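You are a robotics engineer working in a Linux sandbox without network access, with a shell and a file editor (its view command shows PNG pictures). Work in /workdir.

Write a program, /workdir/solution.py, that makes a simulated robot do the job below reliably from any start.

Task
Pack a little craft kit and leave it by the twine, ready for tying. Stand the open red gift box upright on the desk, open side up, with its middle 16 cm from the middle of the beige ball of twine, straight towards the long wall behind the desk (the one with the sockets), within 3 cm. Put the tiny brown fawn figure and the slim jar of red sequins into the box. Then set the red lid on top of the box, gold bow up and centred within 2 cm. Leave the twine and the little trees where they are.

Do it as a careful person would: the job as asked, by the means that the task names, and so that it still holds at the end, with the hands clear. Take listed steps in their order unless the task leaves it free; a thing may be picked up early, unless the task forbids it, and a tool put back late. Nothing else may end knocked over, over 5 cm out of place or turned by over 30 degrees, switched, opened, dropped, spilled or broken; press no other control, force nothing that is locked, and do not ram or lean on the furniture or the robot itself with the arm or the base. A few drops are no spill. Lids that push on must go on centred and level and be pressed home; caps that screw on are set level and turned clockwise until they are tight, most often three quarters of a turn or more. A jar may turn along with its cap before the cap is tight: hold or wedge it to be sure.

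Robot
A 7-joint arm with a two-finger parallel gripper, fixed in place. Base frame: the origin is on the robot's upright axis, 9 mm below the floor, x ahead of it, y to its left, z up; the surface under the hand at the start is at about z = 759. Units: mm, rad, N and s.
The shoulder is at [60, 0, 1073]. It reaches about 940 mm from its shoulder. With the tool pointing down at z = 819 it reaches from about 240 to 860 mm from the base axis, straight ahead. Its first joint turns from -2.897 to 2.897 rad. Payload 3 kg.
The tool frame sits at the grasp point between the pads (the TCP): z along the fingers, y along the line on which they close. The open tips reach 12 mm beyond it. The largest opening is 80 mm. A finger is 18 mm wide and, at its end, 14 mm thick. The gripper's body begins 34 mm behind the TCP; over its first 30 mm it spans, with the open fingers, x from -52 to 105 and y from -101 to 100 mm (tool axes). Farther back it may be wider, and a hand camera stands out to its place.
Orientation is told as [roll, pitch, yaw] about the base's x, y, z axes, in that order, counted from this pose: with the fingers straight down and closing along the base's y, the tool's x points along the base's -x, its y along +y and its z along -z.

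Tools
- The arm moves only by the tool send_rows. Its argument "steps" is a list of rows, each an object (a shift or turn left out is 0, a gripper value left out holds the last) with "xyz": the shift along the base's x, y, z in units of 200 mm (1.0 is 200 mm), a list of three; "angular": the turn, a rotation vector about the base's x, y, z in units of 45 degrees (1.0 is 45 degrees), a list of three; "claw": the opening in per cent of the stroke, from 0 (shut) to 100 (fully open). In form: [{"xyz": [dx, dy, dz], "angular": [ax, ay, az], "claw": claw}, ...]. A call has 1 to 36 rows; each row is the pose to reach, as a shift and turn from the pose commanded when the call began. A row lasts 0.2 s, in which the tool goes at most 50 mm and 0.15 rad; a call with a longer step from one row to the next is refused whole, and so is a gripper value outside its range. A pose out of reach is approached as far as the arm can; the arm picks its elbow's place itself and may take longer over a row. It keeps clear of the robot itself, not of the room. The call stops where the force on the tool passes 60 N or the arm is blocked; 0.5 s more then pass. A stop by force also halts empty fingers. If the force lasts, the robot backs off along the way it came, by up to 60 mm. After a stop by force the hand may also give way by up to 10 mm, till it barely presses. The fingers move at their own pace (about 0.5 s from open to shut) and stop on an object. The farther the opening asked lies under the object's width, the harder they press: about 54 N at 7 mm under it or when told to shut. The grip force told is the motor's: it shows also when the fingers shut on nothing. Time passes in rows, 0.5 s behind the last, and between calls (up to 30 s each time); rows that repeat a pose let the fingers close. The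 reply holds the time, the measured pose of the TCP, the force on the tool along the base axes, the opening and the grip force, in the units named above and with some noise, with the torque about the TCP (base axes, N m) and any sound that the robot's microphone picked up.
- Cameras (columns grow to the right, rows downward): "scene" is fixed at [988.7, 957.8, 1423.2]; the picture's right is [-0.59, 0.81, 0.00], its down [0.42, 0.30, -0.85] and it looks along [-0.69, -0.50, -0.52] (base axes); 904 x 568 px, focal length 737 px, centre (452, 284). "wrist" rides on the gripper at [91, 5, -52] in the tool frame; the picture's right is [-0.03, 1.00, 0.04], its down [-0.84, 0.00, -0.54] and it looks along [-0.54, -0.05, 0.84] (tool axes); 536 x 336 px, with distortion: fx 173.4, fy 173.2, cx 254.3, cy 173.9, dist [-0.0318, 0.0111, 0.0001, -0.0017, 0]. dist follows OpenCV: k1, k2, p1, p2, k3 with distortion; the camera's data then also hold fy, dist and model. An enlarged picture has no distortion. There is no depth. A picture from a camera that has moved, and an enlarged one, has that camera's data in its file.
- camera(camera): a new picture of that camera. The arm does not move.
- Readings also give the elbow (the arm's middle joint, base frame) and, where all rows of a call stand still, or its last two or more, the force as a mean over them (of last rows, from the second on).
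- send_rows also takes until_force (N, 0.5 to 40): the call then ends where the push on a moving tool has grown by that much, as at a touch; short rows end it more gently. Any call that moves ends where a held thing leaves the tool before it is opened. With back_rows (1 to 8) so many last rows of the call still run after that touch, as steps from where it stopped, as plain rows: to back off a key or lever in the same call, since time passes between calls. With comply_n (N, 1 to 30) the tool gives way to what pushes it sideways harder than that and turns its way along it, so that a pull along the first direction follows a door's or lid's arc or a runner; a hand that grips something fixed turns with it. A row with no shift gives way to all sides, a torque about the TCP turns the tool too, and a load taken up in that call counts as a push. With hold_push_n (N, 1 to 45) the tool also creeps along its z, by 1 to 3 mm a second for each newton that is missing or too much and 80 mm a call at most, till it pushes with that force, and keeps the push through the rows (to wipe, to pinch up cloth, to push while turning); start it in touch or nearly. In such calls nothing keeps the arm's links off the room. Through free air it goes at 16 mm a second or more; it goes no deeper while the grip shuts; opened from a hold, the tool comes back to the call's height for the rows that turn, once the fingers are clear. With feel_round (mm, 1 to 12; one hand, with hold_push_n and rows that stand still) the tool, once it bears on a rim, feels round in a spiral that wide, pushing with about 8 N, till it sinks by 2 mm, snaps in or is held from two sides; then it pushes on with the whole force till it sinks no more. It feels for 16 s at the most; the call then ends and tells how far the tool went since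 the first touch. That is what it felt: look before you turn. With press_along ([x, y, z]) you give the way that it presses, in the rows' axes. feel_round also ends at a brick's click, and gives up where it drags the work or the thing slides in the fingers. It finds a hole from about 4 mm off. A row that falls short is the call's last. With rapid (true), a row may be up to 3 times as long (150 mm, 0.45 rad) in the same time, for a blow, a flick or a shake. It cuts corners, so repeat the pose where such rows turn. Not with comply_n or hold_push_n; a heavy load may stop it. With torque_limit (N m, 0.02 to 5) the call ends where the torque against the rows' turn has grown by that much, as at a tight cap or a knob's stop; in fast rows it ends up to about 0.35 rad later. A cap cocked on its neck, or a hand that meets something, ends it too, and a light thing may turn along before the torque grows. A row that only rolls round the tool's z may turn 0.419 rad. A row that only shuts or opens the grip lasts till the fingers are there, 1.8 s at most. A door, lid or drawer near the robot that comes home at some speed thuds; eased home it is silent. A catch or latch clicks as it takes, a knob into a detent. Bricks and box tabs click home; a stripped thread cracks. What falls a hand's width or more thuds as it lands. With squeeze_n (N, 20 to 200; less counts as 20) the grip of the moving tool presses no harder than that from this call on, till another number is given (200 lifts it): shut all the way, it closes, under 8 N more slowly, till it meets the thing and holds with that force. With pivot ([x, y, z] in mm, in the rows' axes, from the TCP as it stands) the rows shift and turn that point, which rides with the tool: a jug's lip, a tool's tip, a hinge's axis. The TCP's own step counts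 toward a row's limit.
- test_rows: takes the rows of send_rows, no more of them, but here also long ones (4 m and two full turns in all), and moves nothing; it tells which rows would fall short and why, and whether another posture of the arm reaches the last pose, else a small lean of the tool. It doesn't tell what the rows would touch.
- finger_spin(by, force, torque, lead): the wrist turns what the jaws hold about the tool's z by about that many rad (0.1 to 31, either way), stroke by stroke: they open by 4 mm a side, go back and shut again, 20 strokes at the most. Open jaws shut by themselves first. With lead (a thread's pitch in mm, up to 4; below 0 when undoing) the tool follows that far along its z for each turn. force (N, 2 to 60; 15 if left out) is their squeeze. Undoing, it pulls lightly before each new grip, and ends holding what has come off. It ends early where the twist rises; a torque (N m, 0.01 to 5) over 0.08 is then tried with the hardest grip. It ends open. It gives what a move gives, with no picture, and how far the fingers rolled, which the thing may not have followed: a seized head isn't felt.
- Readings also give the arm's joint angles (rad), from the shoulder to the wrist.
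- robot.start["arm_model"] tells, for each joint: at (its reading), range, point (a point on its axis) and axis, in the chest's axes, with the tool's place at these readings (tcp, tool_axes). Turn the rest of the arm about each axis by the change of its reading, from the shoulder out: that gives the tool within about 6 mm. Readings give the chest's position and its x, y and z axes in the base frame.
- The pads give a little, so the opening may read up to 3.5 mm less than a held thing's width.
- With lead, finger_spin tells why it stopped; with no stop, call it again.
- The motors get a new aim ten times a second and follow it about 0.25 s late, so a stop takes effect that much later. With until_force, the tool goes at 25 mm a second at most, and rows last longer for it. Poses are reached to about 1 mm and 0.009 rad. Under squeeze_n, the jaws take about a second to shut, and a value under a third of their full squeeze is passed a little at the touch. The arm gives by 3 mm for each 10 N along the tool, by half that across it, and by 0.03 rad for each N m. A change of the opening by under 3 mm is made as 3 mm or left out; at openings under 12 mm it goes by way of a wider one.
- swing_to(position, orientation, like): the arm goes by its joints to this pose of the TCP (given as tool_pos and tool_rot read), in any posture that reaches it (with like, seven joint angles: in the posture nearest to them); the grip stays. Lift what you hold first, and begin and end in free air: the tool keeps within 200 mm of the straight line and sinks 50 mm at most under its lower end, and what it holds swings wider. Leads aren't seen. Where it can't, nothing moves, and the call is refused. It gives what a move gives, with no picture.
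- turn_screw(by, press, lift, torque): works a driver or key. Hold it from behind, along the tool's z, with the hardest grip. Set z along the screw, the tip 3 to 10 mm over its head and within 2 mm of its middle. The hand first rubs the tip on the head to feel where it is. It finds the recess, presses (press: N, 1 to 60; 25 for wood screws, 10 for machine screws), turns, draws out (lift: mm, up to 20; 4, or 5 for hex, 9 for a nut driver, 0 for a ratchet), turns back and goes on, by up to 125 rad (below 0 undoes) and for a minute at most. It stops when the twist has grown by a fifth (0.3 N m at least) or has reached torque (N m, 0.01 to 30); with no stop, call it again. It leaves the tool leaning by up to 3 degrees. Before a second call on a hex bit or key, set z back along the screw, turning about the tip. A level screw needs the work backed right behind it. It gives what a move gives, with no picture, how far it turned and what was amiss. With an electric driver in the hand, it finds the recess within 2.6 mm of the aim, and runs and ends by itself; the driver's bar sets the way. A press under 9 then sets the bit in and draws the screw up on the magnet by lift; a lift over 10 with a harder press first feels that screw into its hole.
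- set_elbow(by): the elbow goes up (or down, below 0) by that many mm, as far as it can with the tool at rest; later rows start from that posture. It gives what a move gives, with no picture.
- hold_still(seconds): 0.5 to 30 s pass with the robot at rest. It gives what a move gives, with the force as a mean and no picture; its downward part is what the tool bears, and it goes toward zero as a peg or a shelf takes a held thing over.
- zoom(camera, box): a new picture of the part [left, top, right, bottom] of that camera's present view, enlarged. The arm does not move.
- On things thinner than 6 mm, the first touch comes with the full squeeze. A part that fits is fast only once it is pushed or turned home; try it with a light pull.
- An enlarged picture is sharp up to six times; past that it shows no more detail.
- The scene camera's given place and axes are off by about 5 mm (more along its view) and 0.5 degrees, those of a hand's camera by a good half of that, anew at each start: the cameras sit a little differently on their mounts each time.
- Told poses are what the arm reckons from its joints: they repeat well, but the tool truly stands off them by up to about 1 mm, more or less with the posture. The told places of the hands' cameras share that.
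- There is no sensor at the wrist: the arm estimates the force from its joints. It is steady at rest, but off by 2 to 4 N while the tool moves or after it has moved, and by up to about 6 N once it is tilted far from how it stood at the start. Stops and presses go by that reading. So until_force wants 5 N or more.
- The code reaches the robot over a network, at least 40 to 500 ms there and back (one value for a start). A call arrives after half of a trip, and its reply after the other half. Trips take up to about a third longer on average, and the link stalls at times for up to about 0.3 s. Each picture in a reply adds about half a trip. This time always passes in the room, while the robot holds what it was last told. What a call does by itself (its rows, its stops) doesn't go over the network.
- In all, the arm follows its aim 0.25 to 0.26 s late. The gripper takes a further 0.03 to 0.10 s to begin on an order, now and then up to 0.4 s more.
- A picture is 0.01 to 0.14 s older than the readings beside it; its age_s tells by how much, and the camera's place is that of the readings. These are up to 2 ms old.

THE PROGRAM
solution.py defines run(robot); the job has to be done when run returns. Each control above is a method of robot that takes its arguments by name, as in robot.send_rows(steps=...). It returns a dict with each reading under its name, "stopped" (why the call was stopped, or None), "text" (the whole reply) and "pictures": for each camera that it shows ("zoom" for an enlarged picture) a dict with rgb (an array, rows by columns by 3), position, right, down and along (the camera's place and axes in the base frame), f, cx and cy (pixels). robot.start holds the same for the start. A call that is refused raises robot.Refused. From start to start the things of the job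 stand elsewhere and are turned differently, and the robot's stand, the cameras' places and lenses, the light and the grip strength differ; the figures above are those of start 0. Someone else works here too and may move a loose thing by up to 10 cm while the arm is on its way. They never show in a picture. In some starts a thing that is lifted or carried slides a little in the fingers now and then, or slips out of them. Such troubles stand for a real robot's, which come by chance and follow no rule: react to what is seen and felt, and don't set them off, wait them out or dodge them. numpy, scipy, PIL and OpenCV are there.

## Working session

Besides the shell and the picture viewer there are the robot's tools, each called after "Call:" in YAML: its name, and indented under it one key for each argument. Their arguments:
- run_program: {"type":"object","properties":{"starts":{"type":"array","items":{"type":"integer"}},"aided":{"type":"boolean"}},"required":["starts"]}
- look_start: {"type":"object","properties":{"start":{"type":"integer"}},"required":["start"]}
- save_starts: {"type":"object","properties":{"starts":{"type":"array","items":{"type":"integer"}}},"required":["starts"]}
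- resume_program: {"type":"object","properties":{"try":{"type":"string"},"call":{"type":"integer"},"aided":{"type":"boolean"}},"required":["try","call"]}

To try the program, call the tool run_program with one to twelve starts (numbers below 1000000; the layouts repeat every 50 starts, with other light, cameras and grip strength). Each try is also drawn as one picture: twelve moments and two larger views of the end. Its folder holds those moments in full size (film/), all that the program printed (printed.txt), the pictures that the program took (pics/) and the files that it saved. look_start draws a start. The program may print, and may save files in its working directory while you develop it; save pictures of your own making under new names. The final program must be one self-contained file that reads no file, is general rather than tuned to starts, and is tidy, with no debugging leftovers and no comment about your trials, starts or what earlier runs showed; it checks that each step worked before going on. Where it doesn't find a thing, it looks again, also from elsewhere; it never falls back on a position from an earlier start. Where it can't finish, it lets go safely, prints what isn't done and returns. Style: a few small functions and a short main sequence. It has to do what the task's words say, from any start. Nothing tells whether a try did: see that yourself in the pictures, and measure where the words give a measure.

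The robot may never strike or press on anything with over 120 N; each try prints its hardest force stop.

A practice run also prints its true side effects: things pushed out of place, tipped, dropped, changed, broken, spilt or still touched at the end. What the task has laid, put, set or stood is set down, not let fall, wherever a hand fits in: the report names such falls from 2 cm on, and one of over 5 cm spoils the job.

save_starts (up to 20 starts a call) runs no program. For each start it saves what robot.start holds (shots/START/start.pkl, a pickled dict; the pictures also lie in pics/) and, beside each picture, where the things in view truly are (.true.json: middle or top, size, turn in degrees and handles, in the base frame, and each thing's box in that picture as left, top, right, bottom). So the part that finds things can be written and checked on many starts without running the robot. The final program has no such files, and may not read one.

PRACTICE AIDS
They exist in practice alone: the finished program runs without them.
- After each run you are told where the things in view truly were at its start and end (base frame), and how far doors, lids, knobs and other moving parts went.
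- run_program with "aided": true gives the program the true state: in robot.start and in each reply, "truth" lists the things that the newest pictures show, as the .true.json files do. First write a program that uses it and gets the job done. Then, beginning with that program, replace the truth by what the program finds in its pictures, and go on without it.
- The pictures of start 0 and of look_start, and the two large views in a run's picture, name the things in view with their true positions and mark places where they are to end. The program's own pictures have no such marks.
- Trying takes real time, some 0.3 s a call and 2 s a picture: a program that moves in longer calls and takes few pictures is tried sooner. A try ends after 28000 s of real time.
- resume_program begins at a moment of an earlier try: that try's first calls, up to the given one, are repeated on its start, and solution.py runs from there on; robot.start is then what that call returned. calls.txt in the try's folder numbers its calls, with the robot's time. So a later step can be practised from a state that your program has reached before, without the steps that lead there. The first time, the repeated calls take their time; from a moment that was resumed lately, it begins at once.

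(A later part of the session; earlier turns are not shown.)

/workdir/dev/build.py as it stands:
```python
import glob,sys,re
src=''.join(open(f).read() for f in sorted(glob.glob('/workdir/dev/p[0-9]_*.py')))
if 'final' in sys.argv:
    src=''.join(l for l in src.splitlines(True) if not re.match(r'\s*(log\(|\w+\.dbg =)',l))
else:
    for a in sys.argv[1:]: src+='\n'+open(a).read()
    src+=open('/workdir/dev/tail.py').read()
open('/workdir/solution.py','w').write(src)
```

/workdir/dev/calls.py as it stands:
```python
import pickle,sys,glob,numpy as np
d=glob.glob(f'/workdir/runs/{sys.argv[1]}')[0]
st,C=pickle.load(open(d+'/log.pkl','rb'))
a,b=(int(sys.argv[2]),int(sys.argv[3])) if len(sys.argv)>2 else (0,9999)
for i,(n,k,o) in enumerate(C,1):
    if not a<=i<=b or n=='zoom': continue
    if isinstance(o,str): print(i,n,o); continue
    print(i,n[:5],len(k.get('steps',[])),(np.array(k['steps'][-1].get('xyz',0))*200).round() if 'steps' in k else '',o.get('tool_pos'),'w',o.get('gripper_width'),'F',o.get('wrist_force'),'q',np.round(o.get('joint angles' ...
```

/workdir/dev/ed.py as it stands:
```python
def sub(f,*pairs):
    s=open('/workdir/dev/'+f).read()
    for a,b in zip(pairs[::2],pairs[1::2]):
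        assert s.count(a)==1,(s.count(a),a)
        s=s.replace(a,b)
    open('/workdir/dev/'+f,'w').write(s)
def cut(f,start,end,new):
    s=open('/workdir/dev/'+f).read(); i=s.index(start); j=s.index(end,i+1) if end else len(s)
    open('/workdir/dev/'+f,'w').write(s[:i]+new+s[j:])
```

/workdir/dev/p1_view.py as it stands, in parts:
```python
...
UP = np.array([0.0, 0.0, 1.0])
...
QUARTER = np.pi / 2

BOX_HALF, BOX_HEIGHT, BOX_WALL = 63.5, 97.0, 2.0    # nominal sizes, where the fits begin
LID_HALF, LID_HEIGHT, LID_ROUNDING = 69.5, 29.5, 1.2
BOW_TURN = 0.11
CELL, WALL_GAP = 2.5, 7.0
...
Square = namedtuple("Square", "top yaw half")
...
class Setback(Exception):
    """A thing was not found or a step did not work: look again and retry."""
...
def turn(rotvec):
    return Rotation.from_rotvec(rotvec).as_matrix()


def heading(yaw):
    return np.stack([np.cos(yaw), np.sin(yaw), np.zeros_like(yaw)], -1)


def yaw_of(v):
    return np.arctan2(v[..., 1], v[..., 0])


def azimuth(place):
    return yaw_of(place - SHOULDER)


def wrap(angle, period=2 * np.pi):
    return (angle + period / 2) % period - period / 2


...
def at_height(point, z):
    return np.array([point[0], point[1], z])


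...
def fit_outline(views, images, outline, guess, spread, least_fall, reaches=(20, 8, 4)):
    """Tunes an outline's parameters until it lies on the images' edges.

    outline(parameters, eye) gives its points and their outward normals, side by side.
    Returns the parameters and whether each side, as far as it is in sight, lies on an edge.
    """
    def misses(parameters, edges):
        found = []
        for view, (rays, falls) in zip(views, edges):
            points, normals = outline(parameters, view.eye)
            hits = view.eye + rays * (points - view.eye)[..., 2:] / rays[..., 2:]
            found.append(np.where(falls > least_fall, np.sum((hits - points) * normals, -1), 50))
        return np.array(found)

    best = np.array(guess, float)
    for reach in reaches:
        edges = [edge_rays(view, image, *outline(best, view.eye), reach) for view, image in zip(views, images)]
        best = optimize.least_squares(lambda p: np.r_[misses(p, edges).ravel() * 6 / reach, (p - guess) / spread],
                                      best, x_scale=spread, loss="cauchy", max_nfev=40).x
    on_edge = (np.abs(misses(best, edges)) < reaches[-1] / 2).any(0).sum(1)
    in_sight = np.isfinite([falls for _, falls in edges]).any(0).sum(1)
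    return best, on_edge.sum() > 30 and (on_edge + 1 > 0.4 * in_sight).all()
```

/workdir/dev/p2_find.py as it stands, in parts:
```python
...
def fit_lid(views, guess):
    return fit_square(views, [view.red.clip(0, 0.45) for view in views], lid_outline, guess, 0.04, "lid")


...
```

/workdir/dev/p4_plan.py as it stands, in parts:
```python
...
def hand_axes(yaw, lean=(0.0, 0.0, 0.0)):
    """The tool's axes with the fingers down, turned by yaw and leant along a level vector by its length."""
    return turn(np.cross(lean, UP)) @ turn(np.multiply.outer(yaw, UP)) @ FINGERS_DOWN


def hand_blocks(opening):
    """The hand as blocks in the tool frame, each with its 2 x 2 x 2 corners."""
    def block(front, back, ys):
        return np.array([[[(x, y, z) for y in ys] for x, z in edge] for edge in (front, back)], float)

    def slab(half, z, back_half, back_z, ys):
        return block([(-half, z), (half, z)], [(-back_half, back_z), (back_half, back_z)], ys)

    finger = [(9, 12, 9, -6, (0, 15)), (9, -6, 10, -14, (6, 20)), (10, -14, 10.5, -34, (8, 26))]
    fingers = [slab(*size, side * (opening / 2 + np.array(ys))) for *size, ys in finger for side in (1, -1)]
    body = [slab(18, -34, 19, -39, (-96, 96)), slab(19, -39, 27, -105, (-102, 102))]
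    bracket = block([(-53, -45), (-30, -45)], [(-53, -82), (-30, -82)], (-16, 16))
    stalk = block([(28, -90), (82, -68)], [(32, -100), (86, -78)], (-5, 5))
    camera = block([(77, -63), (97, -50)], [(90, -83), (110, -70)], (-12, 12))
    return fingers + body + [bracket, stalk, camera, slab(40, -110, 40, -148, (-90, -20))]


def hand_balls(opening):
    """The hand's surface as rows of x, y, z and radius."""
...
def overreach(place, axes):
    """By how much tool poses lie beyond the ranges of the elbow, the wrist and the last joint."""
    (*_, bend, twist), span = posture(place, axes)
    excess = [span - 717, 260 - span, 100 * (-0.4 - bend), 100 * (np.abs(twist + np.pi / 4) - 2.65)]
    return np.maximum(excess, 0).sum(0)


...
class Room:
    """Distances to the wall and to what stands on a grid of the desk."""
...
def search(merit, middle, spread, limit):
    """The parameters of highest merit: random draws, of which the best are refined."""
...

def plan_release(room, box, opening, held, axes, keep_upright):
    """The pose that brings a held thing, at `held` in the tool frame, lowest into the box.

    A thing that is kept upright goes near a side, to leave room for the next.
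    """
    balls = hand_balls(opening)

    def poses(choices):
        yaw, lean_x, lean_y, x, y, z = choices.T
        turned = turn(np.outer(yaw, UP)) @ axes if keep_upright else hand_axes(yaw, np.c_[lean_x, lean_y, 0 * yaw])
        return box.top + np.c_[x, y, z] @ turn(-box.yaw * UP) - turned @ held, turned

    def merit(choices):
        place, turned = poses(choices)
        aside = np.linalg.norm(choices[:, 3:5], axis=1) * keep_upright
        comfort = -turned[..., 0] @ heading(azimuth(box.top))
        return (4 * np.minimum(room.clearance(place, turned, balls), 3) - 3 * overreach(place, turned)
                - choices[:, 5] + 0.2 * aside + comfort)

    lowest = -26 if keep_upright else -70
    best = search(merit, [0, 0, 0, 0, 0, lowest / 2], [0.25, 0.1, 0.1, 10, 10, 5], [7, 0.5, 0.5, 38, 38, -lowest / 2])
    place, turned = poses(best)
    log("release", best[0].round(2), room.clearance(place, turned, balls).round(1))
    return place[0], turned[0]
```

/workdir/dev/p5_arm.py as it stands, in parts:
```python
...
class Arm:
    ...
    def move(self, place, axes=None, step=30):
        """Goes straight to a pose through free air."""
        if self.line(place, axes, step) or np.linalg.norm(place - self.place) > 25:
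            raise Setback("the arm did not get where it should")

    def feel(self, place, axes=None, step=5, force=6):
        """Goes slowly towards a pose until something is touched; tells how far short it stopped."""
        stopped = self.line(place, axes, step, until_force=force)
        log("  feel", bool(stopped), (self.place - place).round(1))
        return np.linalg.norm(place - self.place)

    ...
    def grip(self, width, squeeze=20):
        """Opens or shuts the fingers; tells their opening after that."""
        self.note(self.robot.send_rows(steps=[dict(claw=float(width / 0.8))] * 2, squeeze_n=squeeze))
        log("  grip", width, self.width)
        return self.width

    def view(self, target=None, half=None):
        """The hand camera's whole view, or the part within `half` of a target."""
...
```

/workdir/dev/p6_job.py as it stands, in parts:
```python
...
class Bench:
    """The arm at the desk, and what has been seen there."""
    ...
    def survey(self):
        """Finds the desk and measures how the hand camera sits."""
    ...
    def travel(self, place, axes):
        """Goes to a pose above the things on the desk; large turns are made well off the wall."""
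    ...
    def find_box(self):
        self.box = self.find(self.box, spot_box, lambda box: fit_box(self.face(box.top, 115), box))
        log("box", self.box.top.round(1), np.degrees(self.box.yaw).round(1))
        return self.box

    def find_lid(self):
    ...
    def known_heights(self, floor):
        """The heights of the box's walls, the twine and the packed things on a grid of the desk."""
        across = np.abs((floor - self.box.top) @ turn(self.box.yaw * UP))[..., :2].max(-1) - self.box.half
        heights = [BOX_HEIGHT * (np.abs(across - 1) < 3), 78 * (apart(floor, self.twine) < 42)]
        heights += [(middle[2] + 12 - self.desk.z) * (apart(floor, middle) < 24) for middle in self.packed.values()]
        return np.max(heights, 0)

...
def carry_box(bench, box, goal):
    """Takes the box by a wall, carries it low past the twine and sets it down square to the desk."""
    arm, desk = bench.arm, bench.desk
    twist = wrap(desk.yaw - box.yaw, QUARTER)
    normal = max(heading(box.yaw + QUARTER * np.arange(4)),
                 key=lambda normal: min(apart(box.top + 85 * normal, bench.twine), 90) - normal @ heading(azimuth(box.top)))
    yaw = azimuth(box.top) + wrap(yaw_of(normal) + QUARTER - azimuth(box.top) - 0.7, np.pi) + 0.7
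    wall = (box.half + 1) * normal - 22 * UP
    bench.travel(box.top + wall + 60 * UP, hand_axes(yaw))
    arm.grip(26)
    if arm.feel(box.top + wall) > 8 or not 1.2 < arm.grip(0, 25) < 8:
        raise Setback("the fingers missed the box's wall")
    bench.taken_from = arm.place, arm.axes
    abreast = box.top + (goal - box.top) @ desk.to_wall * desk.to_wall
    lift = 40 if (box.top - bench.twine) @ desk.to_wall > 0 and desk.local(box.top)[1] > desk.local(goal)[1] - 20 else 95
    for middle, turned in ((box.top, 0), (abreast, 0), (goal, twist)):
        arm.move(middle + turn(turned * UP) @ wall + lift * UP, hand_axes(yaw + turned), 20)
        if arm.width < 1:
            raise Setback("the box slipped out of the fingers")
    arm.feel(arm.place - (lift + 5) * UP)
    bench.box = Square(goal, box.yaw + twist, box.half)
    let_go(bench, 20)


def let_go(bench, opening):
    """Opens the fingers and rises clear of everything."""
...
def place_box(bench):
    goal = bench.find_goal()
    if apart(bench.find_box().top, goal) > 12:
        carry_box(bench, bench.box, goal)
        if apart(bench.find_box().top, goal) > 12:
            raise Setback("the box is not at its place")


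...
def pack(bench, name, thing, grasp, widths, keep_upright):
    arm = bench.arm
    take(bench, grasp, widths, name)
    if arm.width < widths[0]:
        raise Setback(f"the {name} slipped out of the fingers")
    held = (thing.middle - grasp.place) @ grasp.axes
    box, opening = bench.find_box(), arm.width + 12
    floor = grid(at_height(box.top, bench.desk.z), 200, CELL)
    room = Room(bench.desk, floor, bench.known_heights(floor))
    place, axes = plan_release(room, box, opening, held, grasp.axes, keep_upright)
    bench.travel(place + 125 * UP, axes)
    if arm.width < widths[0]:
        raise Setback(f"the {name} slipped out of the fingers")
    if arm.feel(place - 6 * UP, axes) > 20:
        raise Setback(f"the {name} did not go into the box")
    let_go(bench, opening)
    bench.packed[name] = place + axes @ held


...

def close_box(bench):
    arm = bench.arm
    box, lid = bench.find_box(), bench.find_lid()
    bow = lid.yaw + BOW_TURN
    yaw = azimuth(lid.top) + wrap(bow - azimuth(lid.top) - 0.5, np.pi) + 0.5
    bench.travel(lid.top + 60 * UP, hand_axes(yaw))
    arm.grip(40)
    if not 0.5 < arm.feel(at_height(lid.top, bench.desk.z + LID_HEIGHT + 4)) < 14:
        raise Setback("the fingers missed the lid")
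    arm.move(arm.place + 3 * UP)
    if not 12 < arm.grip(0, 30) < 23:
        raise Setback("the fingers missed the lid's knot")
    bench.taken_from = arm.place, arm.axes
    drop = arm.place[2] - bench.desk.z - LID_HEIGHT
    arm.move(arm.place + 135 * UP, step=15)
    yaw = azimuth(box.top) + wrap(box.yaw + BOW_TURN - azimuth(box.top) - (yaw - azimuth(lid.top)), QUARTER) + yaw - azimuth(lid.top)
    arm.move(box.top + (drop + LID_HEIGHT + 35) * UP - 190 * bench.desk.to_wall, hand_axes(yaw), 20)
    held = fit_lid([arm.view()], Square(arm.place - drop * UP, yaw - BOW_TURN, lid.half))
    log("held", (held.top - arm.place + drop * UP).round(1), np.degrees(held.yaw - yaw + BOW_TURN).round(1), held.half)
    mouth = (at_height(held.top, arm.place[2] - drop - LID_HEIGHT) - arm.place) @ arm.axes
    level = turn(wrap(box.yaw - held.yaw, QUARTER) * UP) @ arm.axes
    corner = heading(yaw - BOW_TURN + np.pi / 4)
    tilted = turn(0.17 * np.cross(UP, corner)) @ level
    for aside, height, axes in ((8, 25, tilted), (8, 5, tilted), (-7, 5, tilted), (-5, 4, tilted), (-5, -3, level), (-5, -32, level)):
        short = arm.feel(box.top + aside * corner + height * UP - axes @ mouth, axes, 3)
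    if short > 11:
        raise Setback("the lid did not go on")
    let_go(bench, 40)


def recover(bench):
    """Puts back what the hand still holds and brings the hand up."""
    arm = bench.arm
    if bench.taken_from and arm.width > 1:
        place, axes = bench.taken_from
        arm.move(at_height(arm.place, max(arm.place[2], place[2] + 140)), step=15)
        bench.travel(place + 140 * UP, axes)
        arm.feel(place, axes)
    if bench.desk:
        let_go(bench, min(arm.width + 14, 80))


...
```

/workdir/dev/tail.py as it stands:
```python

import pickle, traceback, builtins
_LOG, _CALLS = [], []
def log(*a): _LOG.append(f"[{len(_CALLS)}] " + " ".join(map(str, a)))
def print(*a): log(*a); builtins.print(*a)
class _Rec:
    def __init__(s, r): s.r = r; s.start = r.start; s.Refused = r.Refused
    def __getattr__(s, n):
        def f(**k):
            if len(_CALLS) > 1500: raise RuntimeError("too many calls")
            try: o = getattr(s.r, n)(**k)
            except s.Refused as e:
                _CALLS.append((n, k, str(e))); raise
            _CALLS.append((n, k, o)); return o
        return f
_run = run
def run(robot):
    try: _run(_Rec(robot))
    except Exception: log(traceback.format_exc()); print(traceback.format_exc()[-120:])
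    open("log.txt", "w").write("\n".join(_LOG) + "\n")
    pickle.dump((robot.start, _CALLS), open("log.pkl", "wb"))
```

View /tmp/a.png

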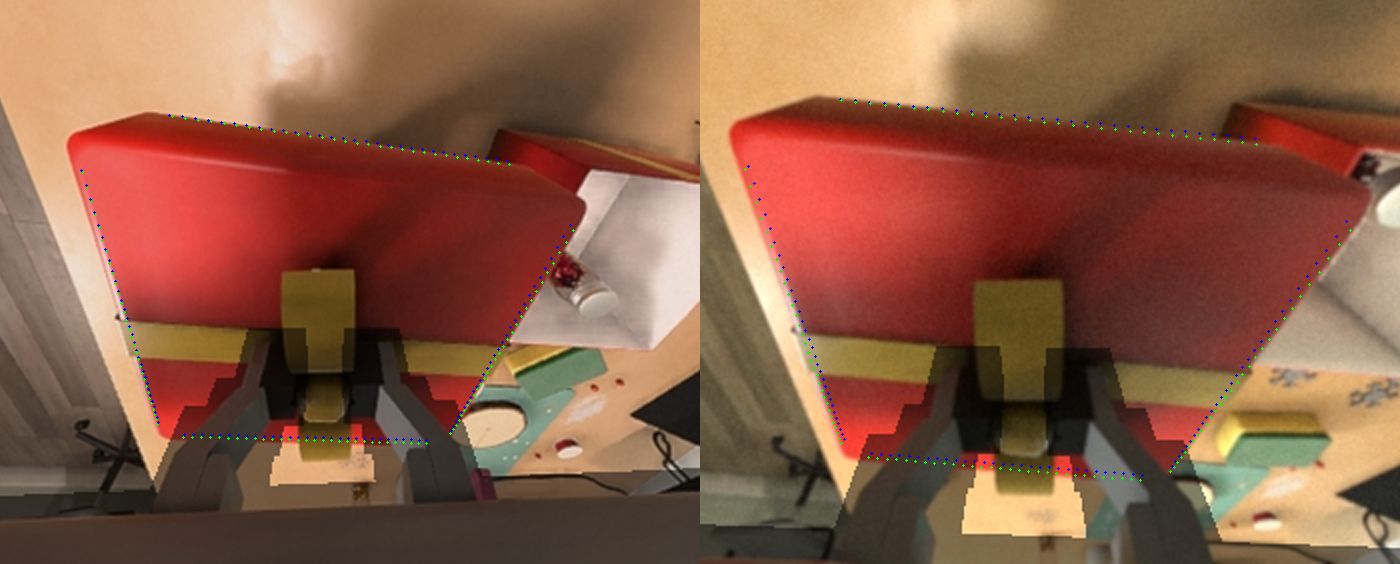

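```bash
cd /workdir/dev; python3 - <<'E'
from ed import *
sub('p1_view.py','(on_edge + 1 > 0.4 * in_sight).all()','(on_edge + 5 > 0.55 * in_sight).all()')
cut('p4_plan.py','def plan_release',None,'''def plan_release(floor, heights, box, opening, held, upright_axes, lowest):
    """The pose that brings a thing, at `held` in the tool frame, into the box as near the height `lowest` as can be.

    With upright_axes, the thing is kept upright and goes near a side, to leave room for the next.
    """
    balls = hand_balls(opening)
    tops = floor[..., 2] + cv2.dilate(heights, cv2.getStructuringElement(cv2.MORPH_ELLIPSE, (5, 5)))

    def poses(choices):
        yaw, lean_x, lean_y, x, y = choices.T
        axes = hand_axes(yaw, np.c_[lean_x, lean_y, 0 * yaw]) if upright_axes is None else turn(np.outer(yaw, UP)) @ upright_axes
        place = at_height(box.top, lowest) + np.c_[x, y, 0 * x] @ turn(-box.yaw * UP) - axes @ held
        points = place[:, None] + balls[:, :3] @ axes.transpose(0, 2, 1)
        cells = np.rint((points - floor[0, 0]) / CELL).astype(int).clip(0, len(floor) - 1)
        rise = np.max(tops[cells[..., 0], cells[..., 1]] + balls[:, 3] - points[..., 2], 1).clip(0)
        return place + np.outer(rise, UP), axes, rise

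    def merit(choices):
        place, axes, rise = poses(choices)
        aside = np.linalg.norm(choices[:, 3:], axis=1) * (-0.05 if upright_axes is None else 0.2)
        return aside - rise - 3 * overreach(place, axes) - axes[..., 0] @ heading(azimuth(box.top))

    place, axes, rise = poses(search(merit, np.zeros(5), [0.25, 0.1, 0.1, 10, 10], [7, 0.5, 0.5, 38, 38]))
    log("release rise", rise.round(1), "z", axes[0, :, 2].round(2), ((place[0] + axes[0] @ held - box.top) @ turn(box.yaw * UP)).round())
    return place[0], axes[0]
''')
sub('p6_job.py','''    room = Room(bench.desk, floor, bench.known_heights(floor))
    place, axes = plan_release(room, box, opening, held, grasp.axes, keep_upright)
''','''    place, axes = plan_release(floor, bench.known_heights(floor), box, opening, held,
                               grasp.axes if keep_upright else None, thing.middle[2] + BOX_FLOOR)
''','arm.width + 12','arm.width + 16','np.abs(across - 1) < 3','np.abs(across - 1) < 2.5')
sub('p1_view.py','BOX_HALF, BOX_HEIGHT, BOX_WALL = 63.5, 97.0, 2.0','BOX_HALF, BOX_HEIGHT, BOX_FLOOR = 64.0, 97.0, 4.0')
E
python3 build.py
```

```text
(no output)
```

Call:
run_program:
  starts: [3,0]

```text
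start 3: the program ran to its end; ended at 369 s after 223 calls; force stops 0; side effects: none; picture: runs/017_start3/film.png
truly, at the start (base frame, mm): gift box middle [499.0, 50.0, 800.0], turned -87.0 degrees; fawn figurine middle [348.0, 546.0, 766.0], turned 11.0 degrees; sequin jar middle [625.0, 571.0, 790.0], turned 14.0 degrees; box lid middle [529.0, -175.0, 778.0], turned -51.0 degrees
truly, at the end (base frame, mm): gift box middle [700.0, 155.0, 800.0], turned -88.0 degrees; craft desk top [1166.0, 332.0, 752.0], turned 1.0 degrees; sequin jar middle [738.0, 167.0, 794.0], turned -1.0 degrees; box lid middle [528.0, -175.0, 778.0], turned -53.0 degrees; ball of twine middle [711.0, 5.0, 789.0], turned 1.0 degrees; sequin jar cap middle [738.0, 167.0, 829.0], turned -1.0 degrees
Setback: the lid did not go on.
Setback: the lid did not go on.
Not done: set the lid on the box.

start 0: the program ran to its end; ended at 419 s after 252 calls; force stops 0; side effects: none; picture: runs/017_start0/film.png
truly, at the start (base frame, mm): gift box middle [376.0, 376.0, 807.0], turned -132.0 degrees; craft desk top [803.0, 998.0, 759.0], turned 38.0 degrees; fawn figurine middle [98.0, 830.0, 773.0], turned 177.0 degrees; sequin jar middle [230.0, 869.0, 797.0], turned 49.0 degrees; box lid middle [672.0, 264.0, 785.0], turned 156.0 degrees; ball of twine middle [550.0, 394.0, 794.0], turned 38.0 degrees
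truly, at the end (base frame, mm): gift box middle [443.0, 500.0, 807.0], turned -142.0 degrees; craft desk top [803.0, 998.0, 759.0], turned 38.0 degrees; fawn figurine middle [77.0, 849.0, 773.0], turned 1.0 degrees; sequin jar middle [410.0, 484.0, 801.0], turned 0.0 degrees; box lid middle [668.0, 264.0, 785.0], turned 154.0 degrees; ball of twine middle [550.0, 394.0, 794.0], turned 38.0 degrees; sequin jar cap middle [410.0, 484.0, 836.0], turned 0.0 degrees
Setback: the fingers missed the fawn.
Setback: the fingers missed the fawn.
Not done: put the fawn into the box.
Setback: the lid did not go on.
Setback: the lid did not go on.
Not done: set the lid on the box.
```

```bash
cd /workdir; for s in 3 0; do sed -n '/\] fawn/,$p' runs/017_start$s/log.txt | grep -v "grip 80"; done
```

```text
[143] fawn 0.41 0.54 [349.3 545.9 766.7] [ 40. 123.  15.] 17.0
[143] grasp gap 12.5 mid [0. 0. 5.] lean 1 roll 0.02 along 0.11
[146]   grip 34 34.0
[148]   feel False [-0.2 -0.3 -0.2]
[149]   feel False [0.4 0.2 0. ]
[150]   feel False [-0.5  0.3  0.6]
[151]   grip 0 6.5
[157] box [707.7 165.3 850.4] 1.4
[157] release rise [39.1] z [ 0. -0. -1.] [ -1.   0. -41.]
[159]   feel True [ 0.7 -0.2  6. ]
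[160]   grip 22.2 22.4
[166] box [708.8 165.3 848.1] 1.4
[170] lid [ 528.2 -174.2  782.4] 129.0
[172]   grip 40 40.0
[173]   feel True [0.  0.5 8. ]
[175]   grip 0 17.8
[178] held [-1.1 -0.5  1.9] -0.4 67.80081506616737
[179]   feel False [-0.6  0.3 -0.8]
[180]   feel False [ 0.7 -0.4 -0. ]
[181]   feel False [ 0.   0.3 -0. ]
[182]   feel False [-0.8 -0.1 -0.1]
[183]   feel True [ 0.4 -0.3  3.2]
[184]   feel True [ 1.2 -0.  32.1]
[184] Setback: the lid did not go on.
[189]   feel False [0.  0.4 0. ]
[190]   grip 31.8 31.6
[197] box [704.9 159.9 849.6] 1.4
[201] lid [ 528.3 -174.2  781.3] 128.5
[203]   grip 40 40.0
[204]   feel True [-0.1  0.1  7.7]
[206]   grip 0 17.8
[209] held [-0.2  0.2  2.2] -0.5 68.608680353542
[210]   feel False [0.5 0.2 0.5]
[211]   feel False [-0.4 -0.1 -0.2]
[212]   feel False [ 0.4 -0.5  0.7]
[213]   feel False [-0.   0.7 -0.7]
[214]   feel True [0.6 0.  1.3]
[215]   feel True [-0.2  0.4 29.1]
[215] Setback: the lid did not go on.
[220]   feel False [0.4 0.  0.5]
[221]   grip 31.8 31.6
[223] Not done: set the lid on the box.
[133] fawn 0.40 0.66 [ 97.2 830.2 774. ] [193.  50.  15.] 6.0
[133] grasp gap 7.1 mid [-0.  0.  8.] lean 19 roll -0.25 along 0.78
[136]   grip 34 34.0
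[138]   feel False [-0.2 -0.4 -0.4]
[139]   feel False [0.2 0.4 0.5]
[140]   feel False [-0.3  1.   3.3]
[141]   grip 0 0.0
[141] Setback: the fingers missed the fawn.
[142]   grip 14.0 14.0
[178] fawn 0.57 0.65 [ 78.8 849.7 774. ] [190.  23.  15.] 6.0
[178] grasp gap 2.5 mid [-0. -0.  8.] lean 27 roll -0.23 along 0.84
[181]   grip 34 34.0
[183]   feel False [ 0.3 -0.5 -1.2]
[184]   feel False [-0.5  0.1  0.7]
[185]   feel True [-0.4  0.  10.5]
[185] Setback: the fingers missed the fawn.
[186]   grip 48.0 48.0
[188] Not done: put the fawn into the box.
[193] box [448.9 516.4 857.7] 38.0
[197] lid [671.5 262.8 790.1] 155.9
[200]   grip 40 40.0
[201]   feel True [0.1 0.1 7.8]
[203]   grip 0 17.6
[206] held [-1.7 -0.7  2.4] -0.9 67.54000950146614
[207]   feel False [-0.   0.7  0.1]
[208]   feel False [ 0.2 -0.  -0.3]
[209]   feel False [ 0.   0.3 -0.3]
[210]   feel False [ 0.1 -0.2  0.3]
[211]   feel False [ 0.6 -0.9  0.8]
[212]   feel True [ 0.1 -0.3 18.2]
[212] Setback: the lid did not go on.
[217]   feel True [ 0.6  0.3 10. ]
[218]   grip 31.6 31.6
[225] box [444.6 507.4 858. ] 37.5
[229] lid [668.9 262.4 789.7] 154.9
[232]   grip 40 39.6
[233]   feel True [0.3 0.8 7.8]
[235]   grip 0 17.6
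[238] held [-0.9 -1.1  2.4] -0.6 67.4472544221668
[239]   feel False [-0.3  0.6  0.3]
[240]   feel False [ 0.2 -0.6 -0.7]
[241]   feel False [0.1 0.6 0.3]
[242]   feel False [-0.   0.2 -0. ]
[243]   feel False [ 0.2 -0.3  0.6]
[244]   feel True [ 0.1 -0.5 18.3]
[244] Setback: the lid did not go on.
[249]   feel True [0.1 0.4 6.9]
[250]   grip 31.6 31.6
[252] Not done: set the lid on the box.
```

```bash
cd /workdir/dev; python3 - <<'E'
from ed import *
cut('p6_job.py','def close_box','def recover','''def take_lid(bench, lid):
    """Lifts the lid by the bow's knot; tells how far its top hangs under the grasp point."""
    arm, top = bench.arm, at_height(lid.top, bench.desk.z + LID_HEIGHT)
    bench.travel(top + 60 * UP, hand_axes(handy_yaw(lid.yaw + BOW_TURN, top, np.pi)))
    arm.grip(40)
    if not 2 < arm.feel(top + 4 * UP) < 14:
        raise Setback("the fingers missed the lid")
    arm.move(arm.place + 2.5 * UP)
    if not 12 < arm.grip(0, 30) < 23:
        raise Setback("the fingers missed the lid's knot")
    bench.taken_from = arm.place, arm.axes
    arm.move(arm.place + 135 * UP, step=15)
    return bench.taken_from[0][2] - top[2]


def seat_lid(bench, box, hang, path=((8, 25, 1), (8, 5, 1), (-6, 5, 1), (-9, -3, 0), (-9, -32, 0))):
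    """Hooks one corner of the tilted lid over the box, nudges the box into it, levels the lid and presses it home."""
    arm = bench.arm
    yaw = yaw_of(-arm.axes[:, 0]) + azimuth(box.top) - azimuth(arm.place)
    yaw += wrap(box.yaw + BOW_TURN - yaw, QUARTER)
    arm.move(box.top + (hang + LID_HEIGHT + 35) * UP - 200 * bench.desk.to_wall, hand_axes(yaw), 20)
    lid = fit_lid([arm.view()], Square(arm.place - hang * UP, yaw - BOW_TURN, LID_HALF))
    log("held", (lid.top - arm.place + hang * UP).round(1), np.degrees(lid.yaw - yaw + BOW_TURN).round(1), lid.half.round(1))
    mouth = (at_height(lid.top, arm.place[2] - hang - LID_HEIGHT) - arm.place) @ arm.axes
    level = turn(wrap(box.yaw - lid.yaw, QUARTER) * UP) @ arm.axes
    corner = heading(lid.yaw + np.pi / 4)
    for aside, height, tilt in path:
        axes = turn(0.17 * tilt * np.cross(UP, corner)) @ level
        short = arm.feel(box.top + aside * corner + height * UP - axes @ mouth, axes, 3)
    if short > 10:
        raise Setback(f"the lid did not go on {short:.0f}")
    return short


def close_box(bench):
    box = bench.find_box()
    seat_lid(bench, box, take_lid(bench, bench.find_lid()))
    let_go(bench, 40)


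''')
sub('p6_job.py','''    yaw = azimuth(box.top) + wrap(yaw_of(normal) + QUARTER - azimuth(box.top) - 0.7, np.pi) + 0.7
''','''    yaw = handy_yaw(yaw_of(normal) + QUARTER, box.top, np.pi)
''')
sub('p4_plan.py','''def hand_blocks''','''def handy_yaw(yaw, place, period):
    """Of the yaws that differ by the period, the one that suits the wrist best at a place."""
    easy = azimuth(place) + 0.6
    return easy + wrap(yaw - easy, period)


def hand_blocks''')
E
cat > x1.py <<'E'
def run(robot):
    b=Bench(robot); b.survey(); place_box(b); hang=None; home=b.box.top
    rng=np.random.default_rng(1)
    for k in range(12):
        try:
            if hang is None: b.find_box(); hang=take_lid(b,b.find_lid())
            e=np.r_[rng.uniform(-3.5,3.5,2),rng.uniform(-2,2)]*(k>0); a=rng.uniform(-.03,.03)*(k>0)
            s=seat_lid(b,Square(b.box.top+e,b.box.yaw+a,64),hang); print(e.round(),round(np.degrees(a),1),'ok %.1f'%(s+e[2]))
        except Setback as x: print(e.round(),round(np.degrees(a),1),x)
        recover(b); hang=None
        if k%3==2: place_box(b)
E
python3 build.py x1.py
```

```text
(no output)
```

Call:
run_program:
  starts: [1]
  aided: true

```text
start 1: the program ran to its end; ended at 122 s after 68 calls; force stops 0; side effects: none; picture: runs/018_start1/film.png
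truly, at the start (base frame, mm): gift box middle [429.0, 19.0, 797.0], turned 10.0 degrees; craft desk top [1164.0, 323.0, 749.0], turned 4.0 degrees; fawn figurine middle [351.0, 530.0, 762.0], turned -151.0 degrees; sequin jar middle [619.0, 532.0, 787.0], turned 18.0 degrees; box lid middle [616.0, -222.0, 775.0], turned 99.0 degrees; tall green bottle-brush tree middle [399.0, 489.0, 797.0], turned 4.0 degrees; leaning frosted bottle-brush tree middle [448.0, 508.0, 795.0], turned 4.0 degrees; wired craft berry middle [382.0, 363.0, 754.0], turned 12.0 degrees; berry zip bag middle [395.0, 375.0, 752.0]; wired craft berry middle [393.0, 367.0, 753.0], turned -117.0 degrees; wired craft berry middle [401.0, 366.0, 754.0], turned -155.0 degrees; wired craft berry middle [398.0, 353.0, 754.0], turned -152.0 degrees; wired craft berry middle [391.0, 349.0, 753.0], turned 78.0 degrees; frosted bottle-brush tree middle [494.0, 523.0, 796.0], turned 4.0 degrees; wired craft berry middle [410.0, 353.0, 754.0], turned -155.0 degrees; wired craft berry middle [424.0, 357.0, 754.0], turned 84.0 degrees
truly, at the end (base frame, mm): gift box middle [602.0, 123.0, 797.0], turned 5.0 degrees; fawn figurine middle [351.0, 530.0, 762.0], turned -151.0 degrees; sequin jar middle [619.0, 532.0, 787.0], turned 18.0 degrees; box lid middle [616.0, -222.0, 775.0], turned 99.0 degrees; pine pick middle [580.0, 260.0, 765.0], turned 4.0 degrees; pine pick middle [630.0, 254.0, 765.0], turned 4.0 degrees; white pom-pom middle [467.0, 229.0, 754.0], turned 4.0 degrees; white pom-pom middle [458.0, 225.0, 754.0], turned 4.0 degrees; ball of twine middle [650.0, -35.0, 786.0], turned 4.0 degrees; white pom-pom middle [448.0, 223.0, 754.0], turned 4.0 degrees; white pom-pom middle [462.0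, 237.0, 754.0], turned 4.0 degrees; white pom-pom middle [453.0, 234.0, 753.0], turned 4.0 degrees; white pom-pom middle [439.0, 220.0, 753.0], turned 4.0 degrees; neon yellow pom-pom middle [462.0, 247.0, 754.0], turned 4.0 degrees; white pom-pom middle [442.0, 229.0, 753.0], turned 4.0 degrees; white pom-pom middle [453.0, 244.0, 754.0], turned 4.0 degrees
n move
    raise Setback("the arm did not get where it should")
<run_path>.Setback: the arm did not get where it should
```

```bash
cd /workdir/dev; head -20 ../runs/018_start1/log.txt | cut -c1-150; python3 calls.py 018_start1 57 68
```

```text
[2]   grip 80 80.0
[43] mount [-0.557, 0.205, -6.826, -0.0, 0.001, -0.001] desk 749.0 4.2
[43] touch at [ 40. 866.   0.] 145.34441853748635
[47]   grip 20 20.0
[49]   feel True [-0.4  0.3 16. ]
[50]   grip 20 20.0
[52]   grip 80 79.8
[52] mount [-0.557, 0.205, -6.792, -0.0, 0.001, -0.001] desk 749.0 4.2
[56] twine [648.3 -34.6 824. ]
[60] box [427.4  18.5 846.7] 10.3
[63]   grip 26 26.0
[64]   feel False [-0.  -0.1  0.4]
[65]   grip 0 3.0
[68] Traceback (most recent call last):
  File "solution.py", line 993, in run
    try: _run(_Rec(robot))
         ~~~~^^^^^^^^^^^^^
  File "solution.py", line 966, in run
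    b=Bench(robot); b.survey(); place_box(b); hang=None; home=b.box.top
                                ~~~~~~~~~^^^
57 send_ 10 [-223.  173.   -0.] [424.0, 78.8, 999.3] w 79.8 F [0.7, -1.3, 1.2] q [-0.2, -0.5, 0.4, 2.7, 0.2, 0.9, 0.0] 
59 send_ 5 [   6. -120.   -0.] [429.5, -41.7, 998.3] w 79.8 F [0.5, 0.9, -0.4] q [-0.3, -0.4, 0.2, 2.7, 0.1, 0.9, -0.3] 
61 swing 0  [363.6, 7.1, 978.9] w 79.8 F [1.9, -0.4, 1.0] q [0.1, -0.7, -0.0, 2.9, -0.0, 0.9, -1.7] 
62 send_ 4 [  0.  -0. -94.] [363.4, 7.0, 884.1] w 79.8 F [1.2, -0.5, 1.4] q [0.1, -0.3, -0.0, 3.0, -0.0, 0.5, -1.7] 
63 send_ 2 0 [363.4, 6.8, 884.2] w 26.0 F [1.0, -0.2, 1.5] q [0.1, -0.3, -0.0, 3.0, -0.0, 0.5, -1.7] 
64 send_ 12 [  0.   0. -59.] [363.6, 6.9, 825.1] w 26.0 F [-0.2, -0.2, 2.4] q [0.1, -0.1, -0.1, 3.0, -0.0, 0.2, -1.7] 
65 send_ 2 0 [363.6, 6.9, 825.3] w 3.0 F [-1.0, -0.3, 2.3] q [0.1, -0.1, -0.1, 3.0, -0.0, 0.2, -1.7] 
66 send_ 2 [ 0.  0. 39.] [363.4, 7.0, 864.3] w 3.0 F [-0.7, 0.8, -2.8] q [0.1, -0.3, -0.1, 3.0, -0.0, 0.4, -1.7] 
67 send_ 5 [-6. 90.  0.] [357.4, 97.3, 864.7] w 3.0 F [0.3, -1.6, -0.3] q [0.2, -0.2, 0.1, 3.0, 0.1, 0.4, -1.5] 
68 send_ 11 [214.  23.  -1.] [571.6, 120.5, 864.2] w 0.0 F [-0.8, 0.6, 0.4] q [0.2, 0.3, 0.1, 2.3, -0.0, 0.6, -1.4] stopped in row 11: the held thing left the tool; t
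```

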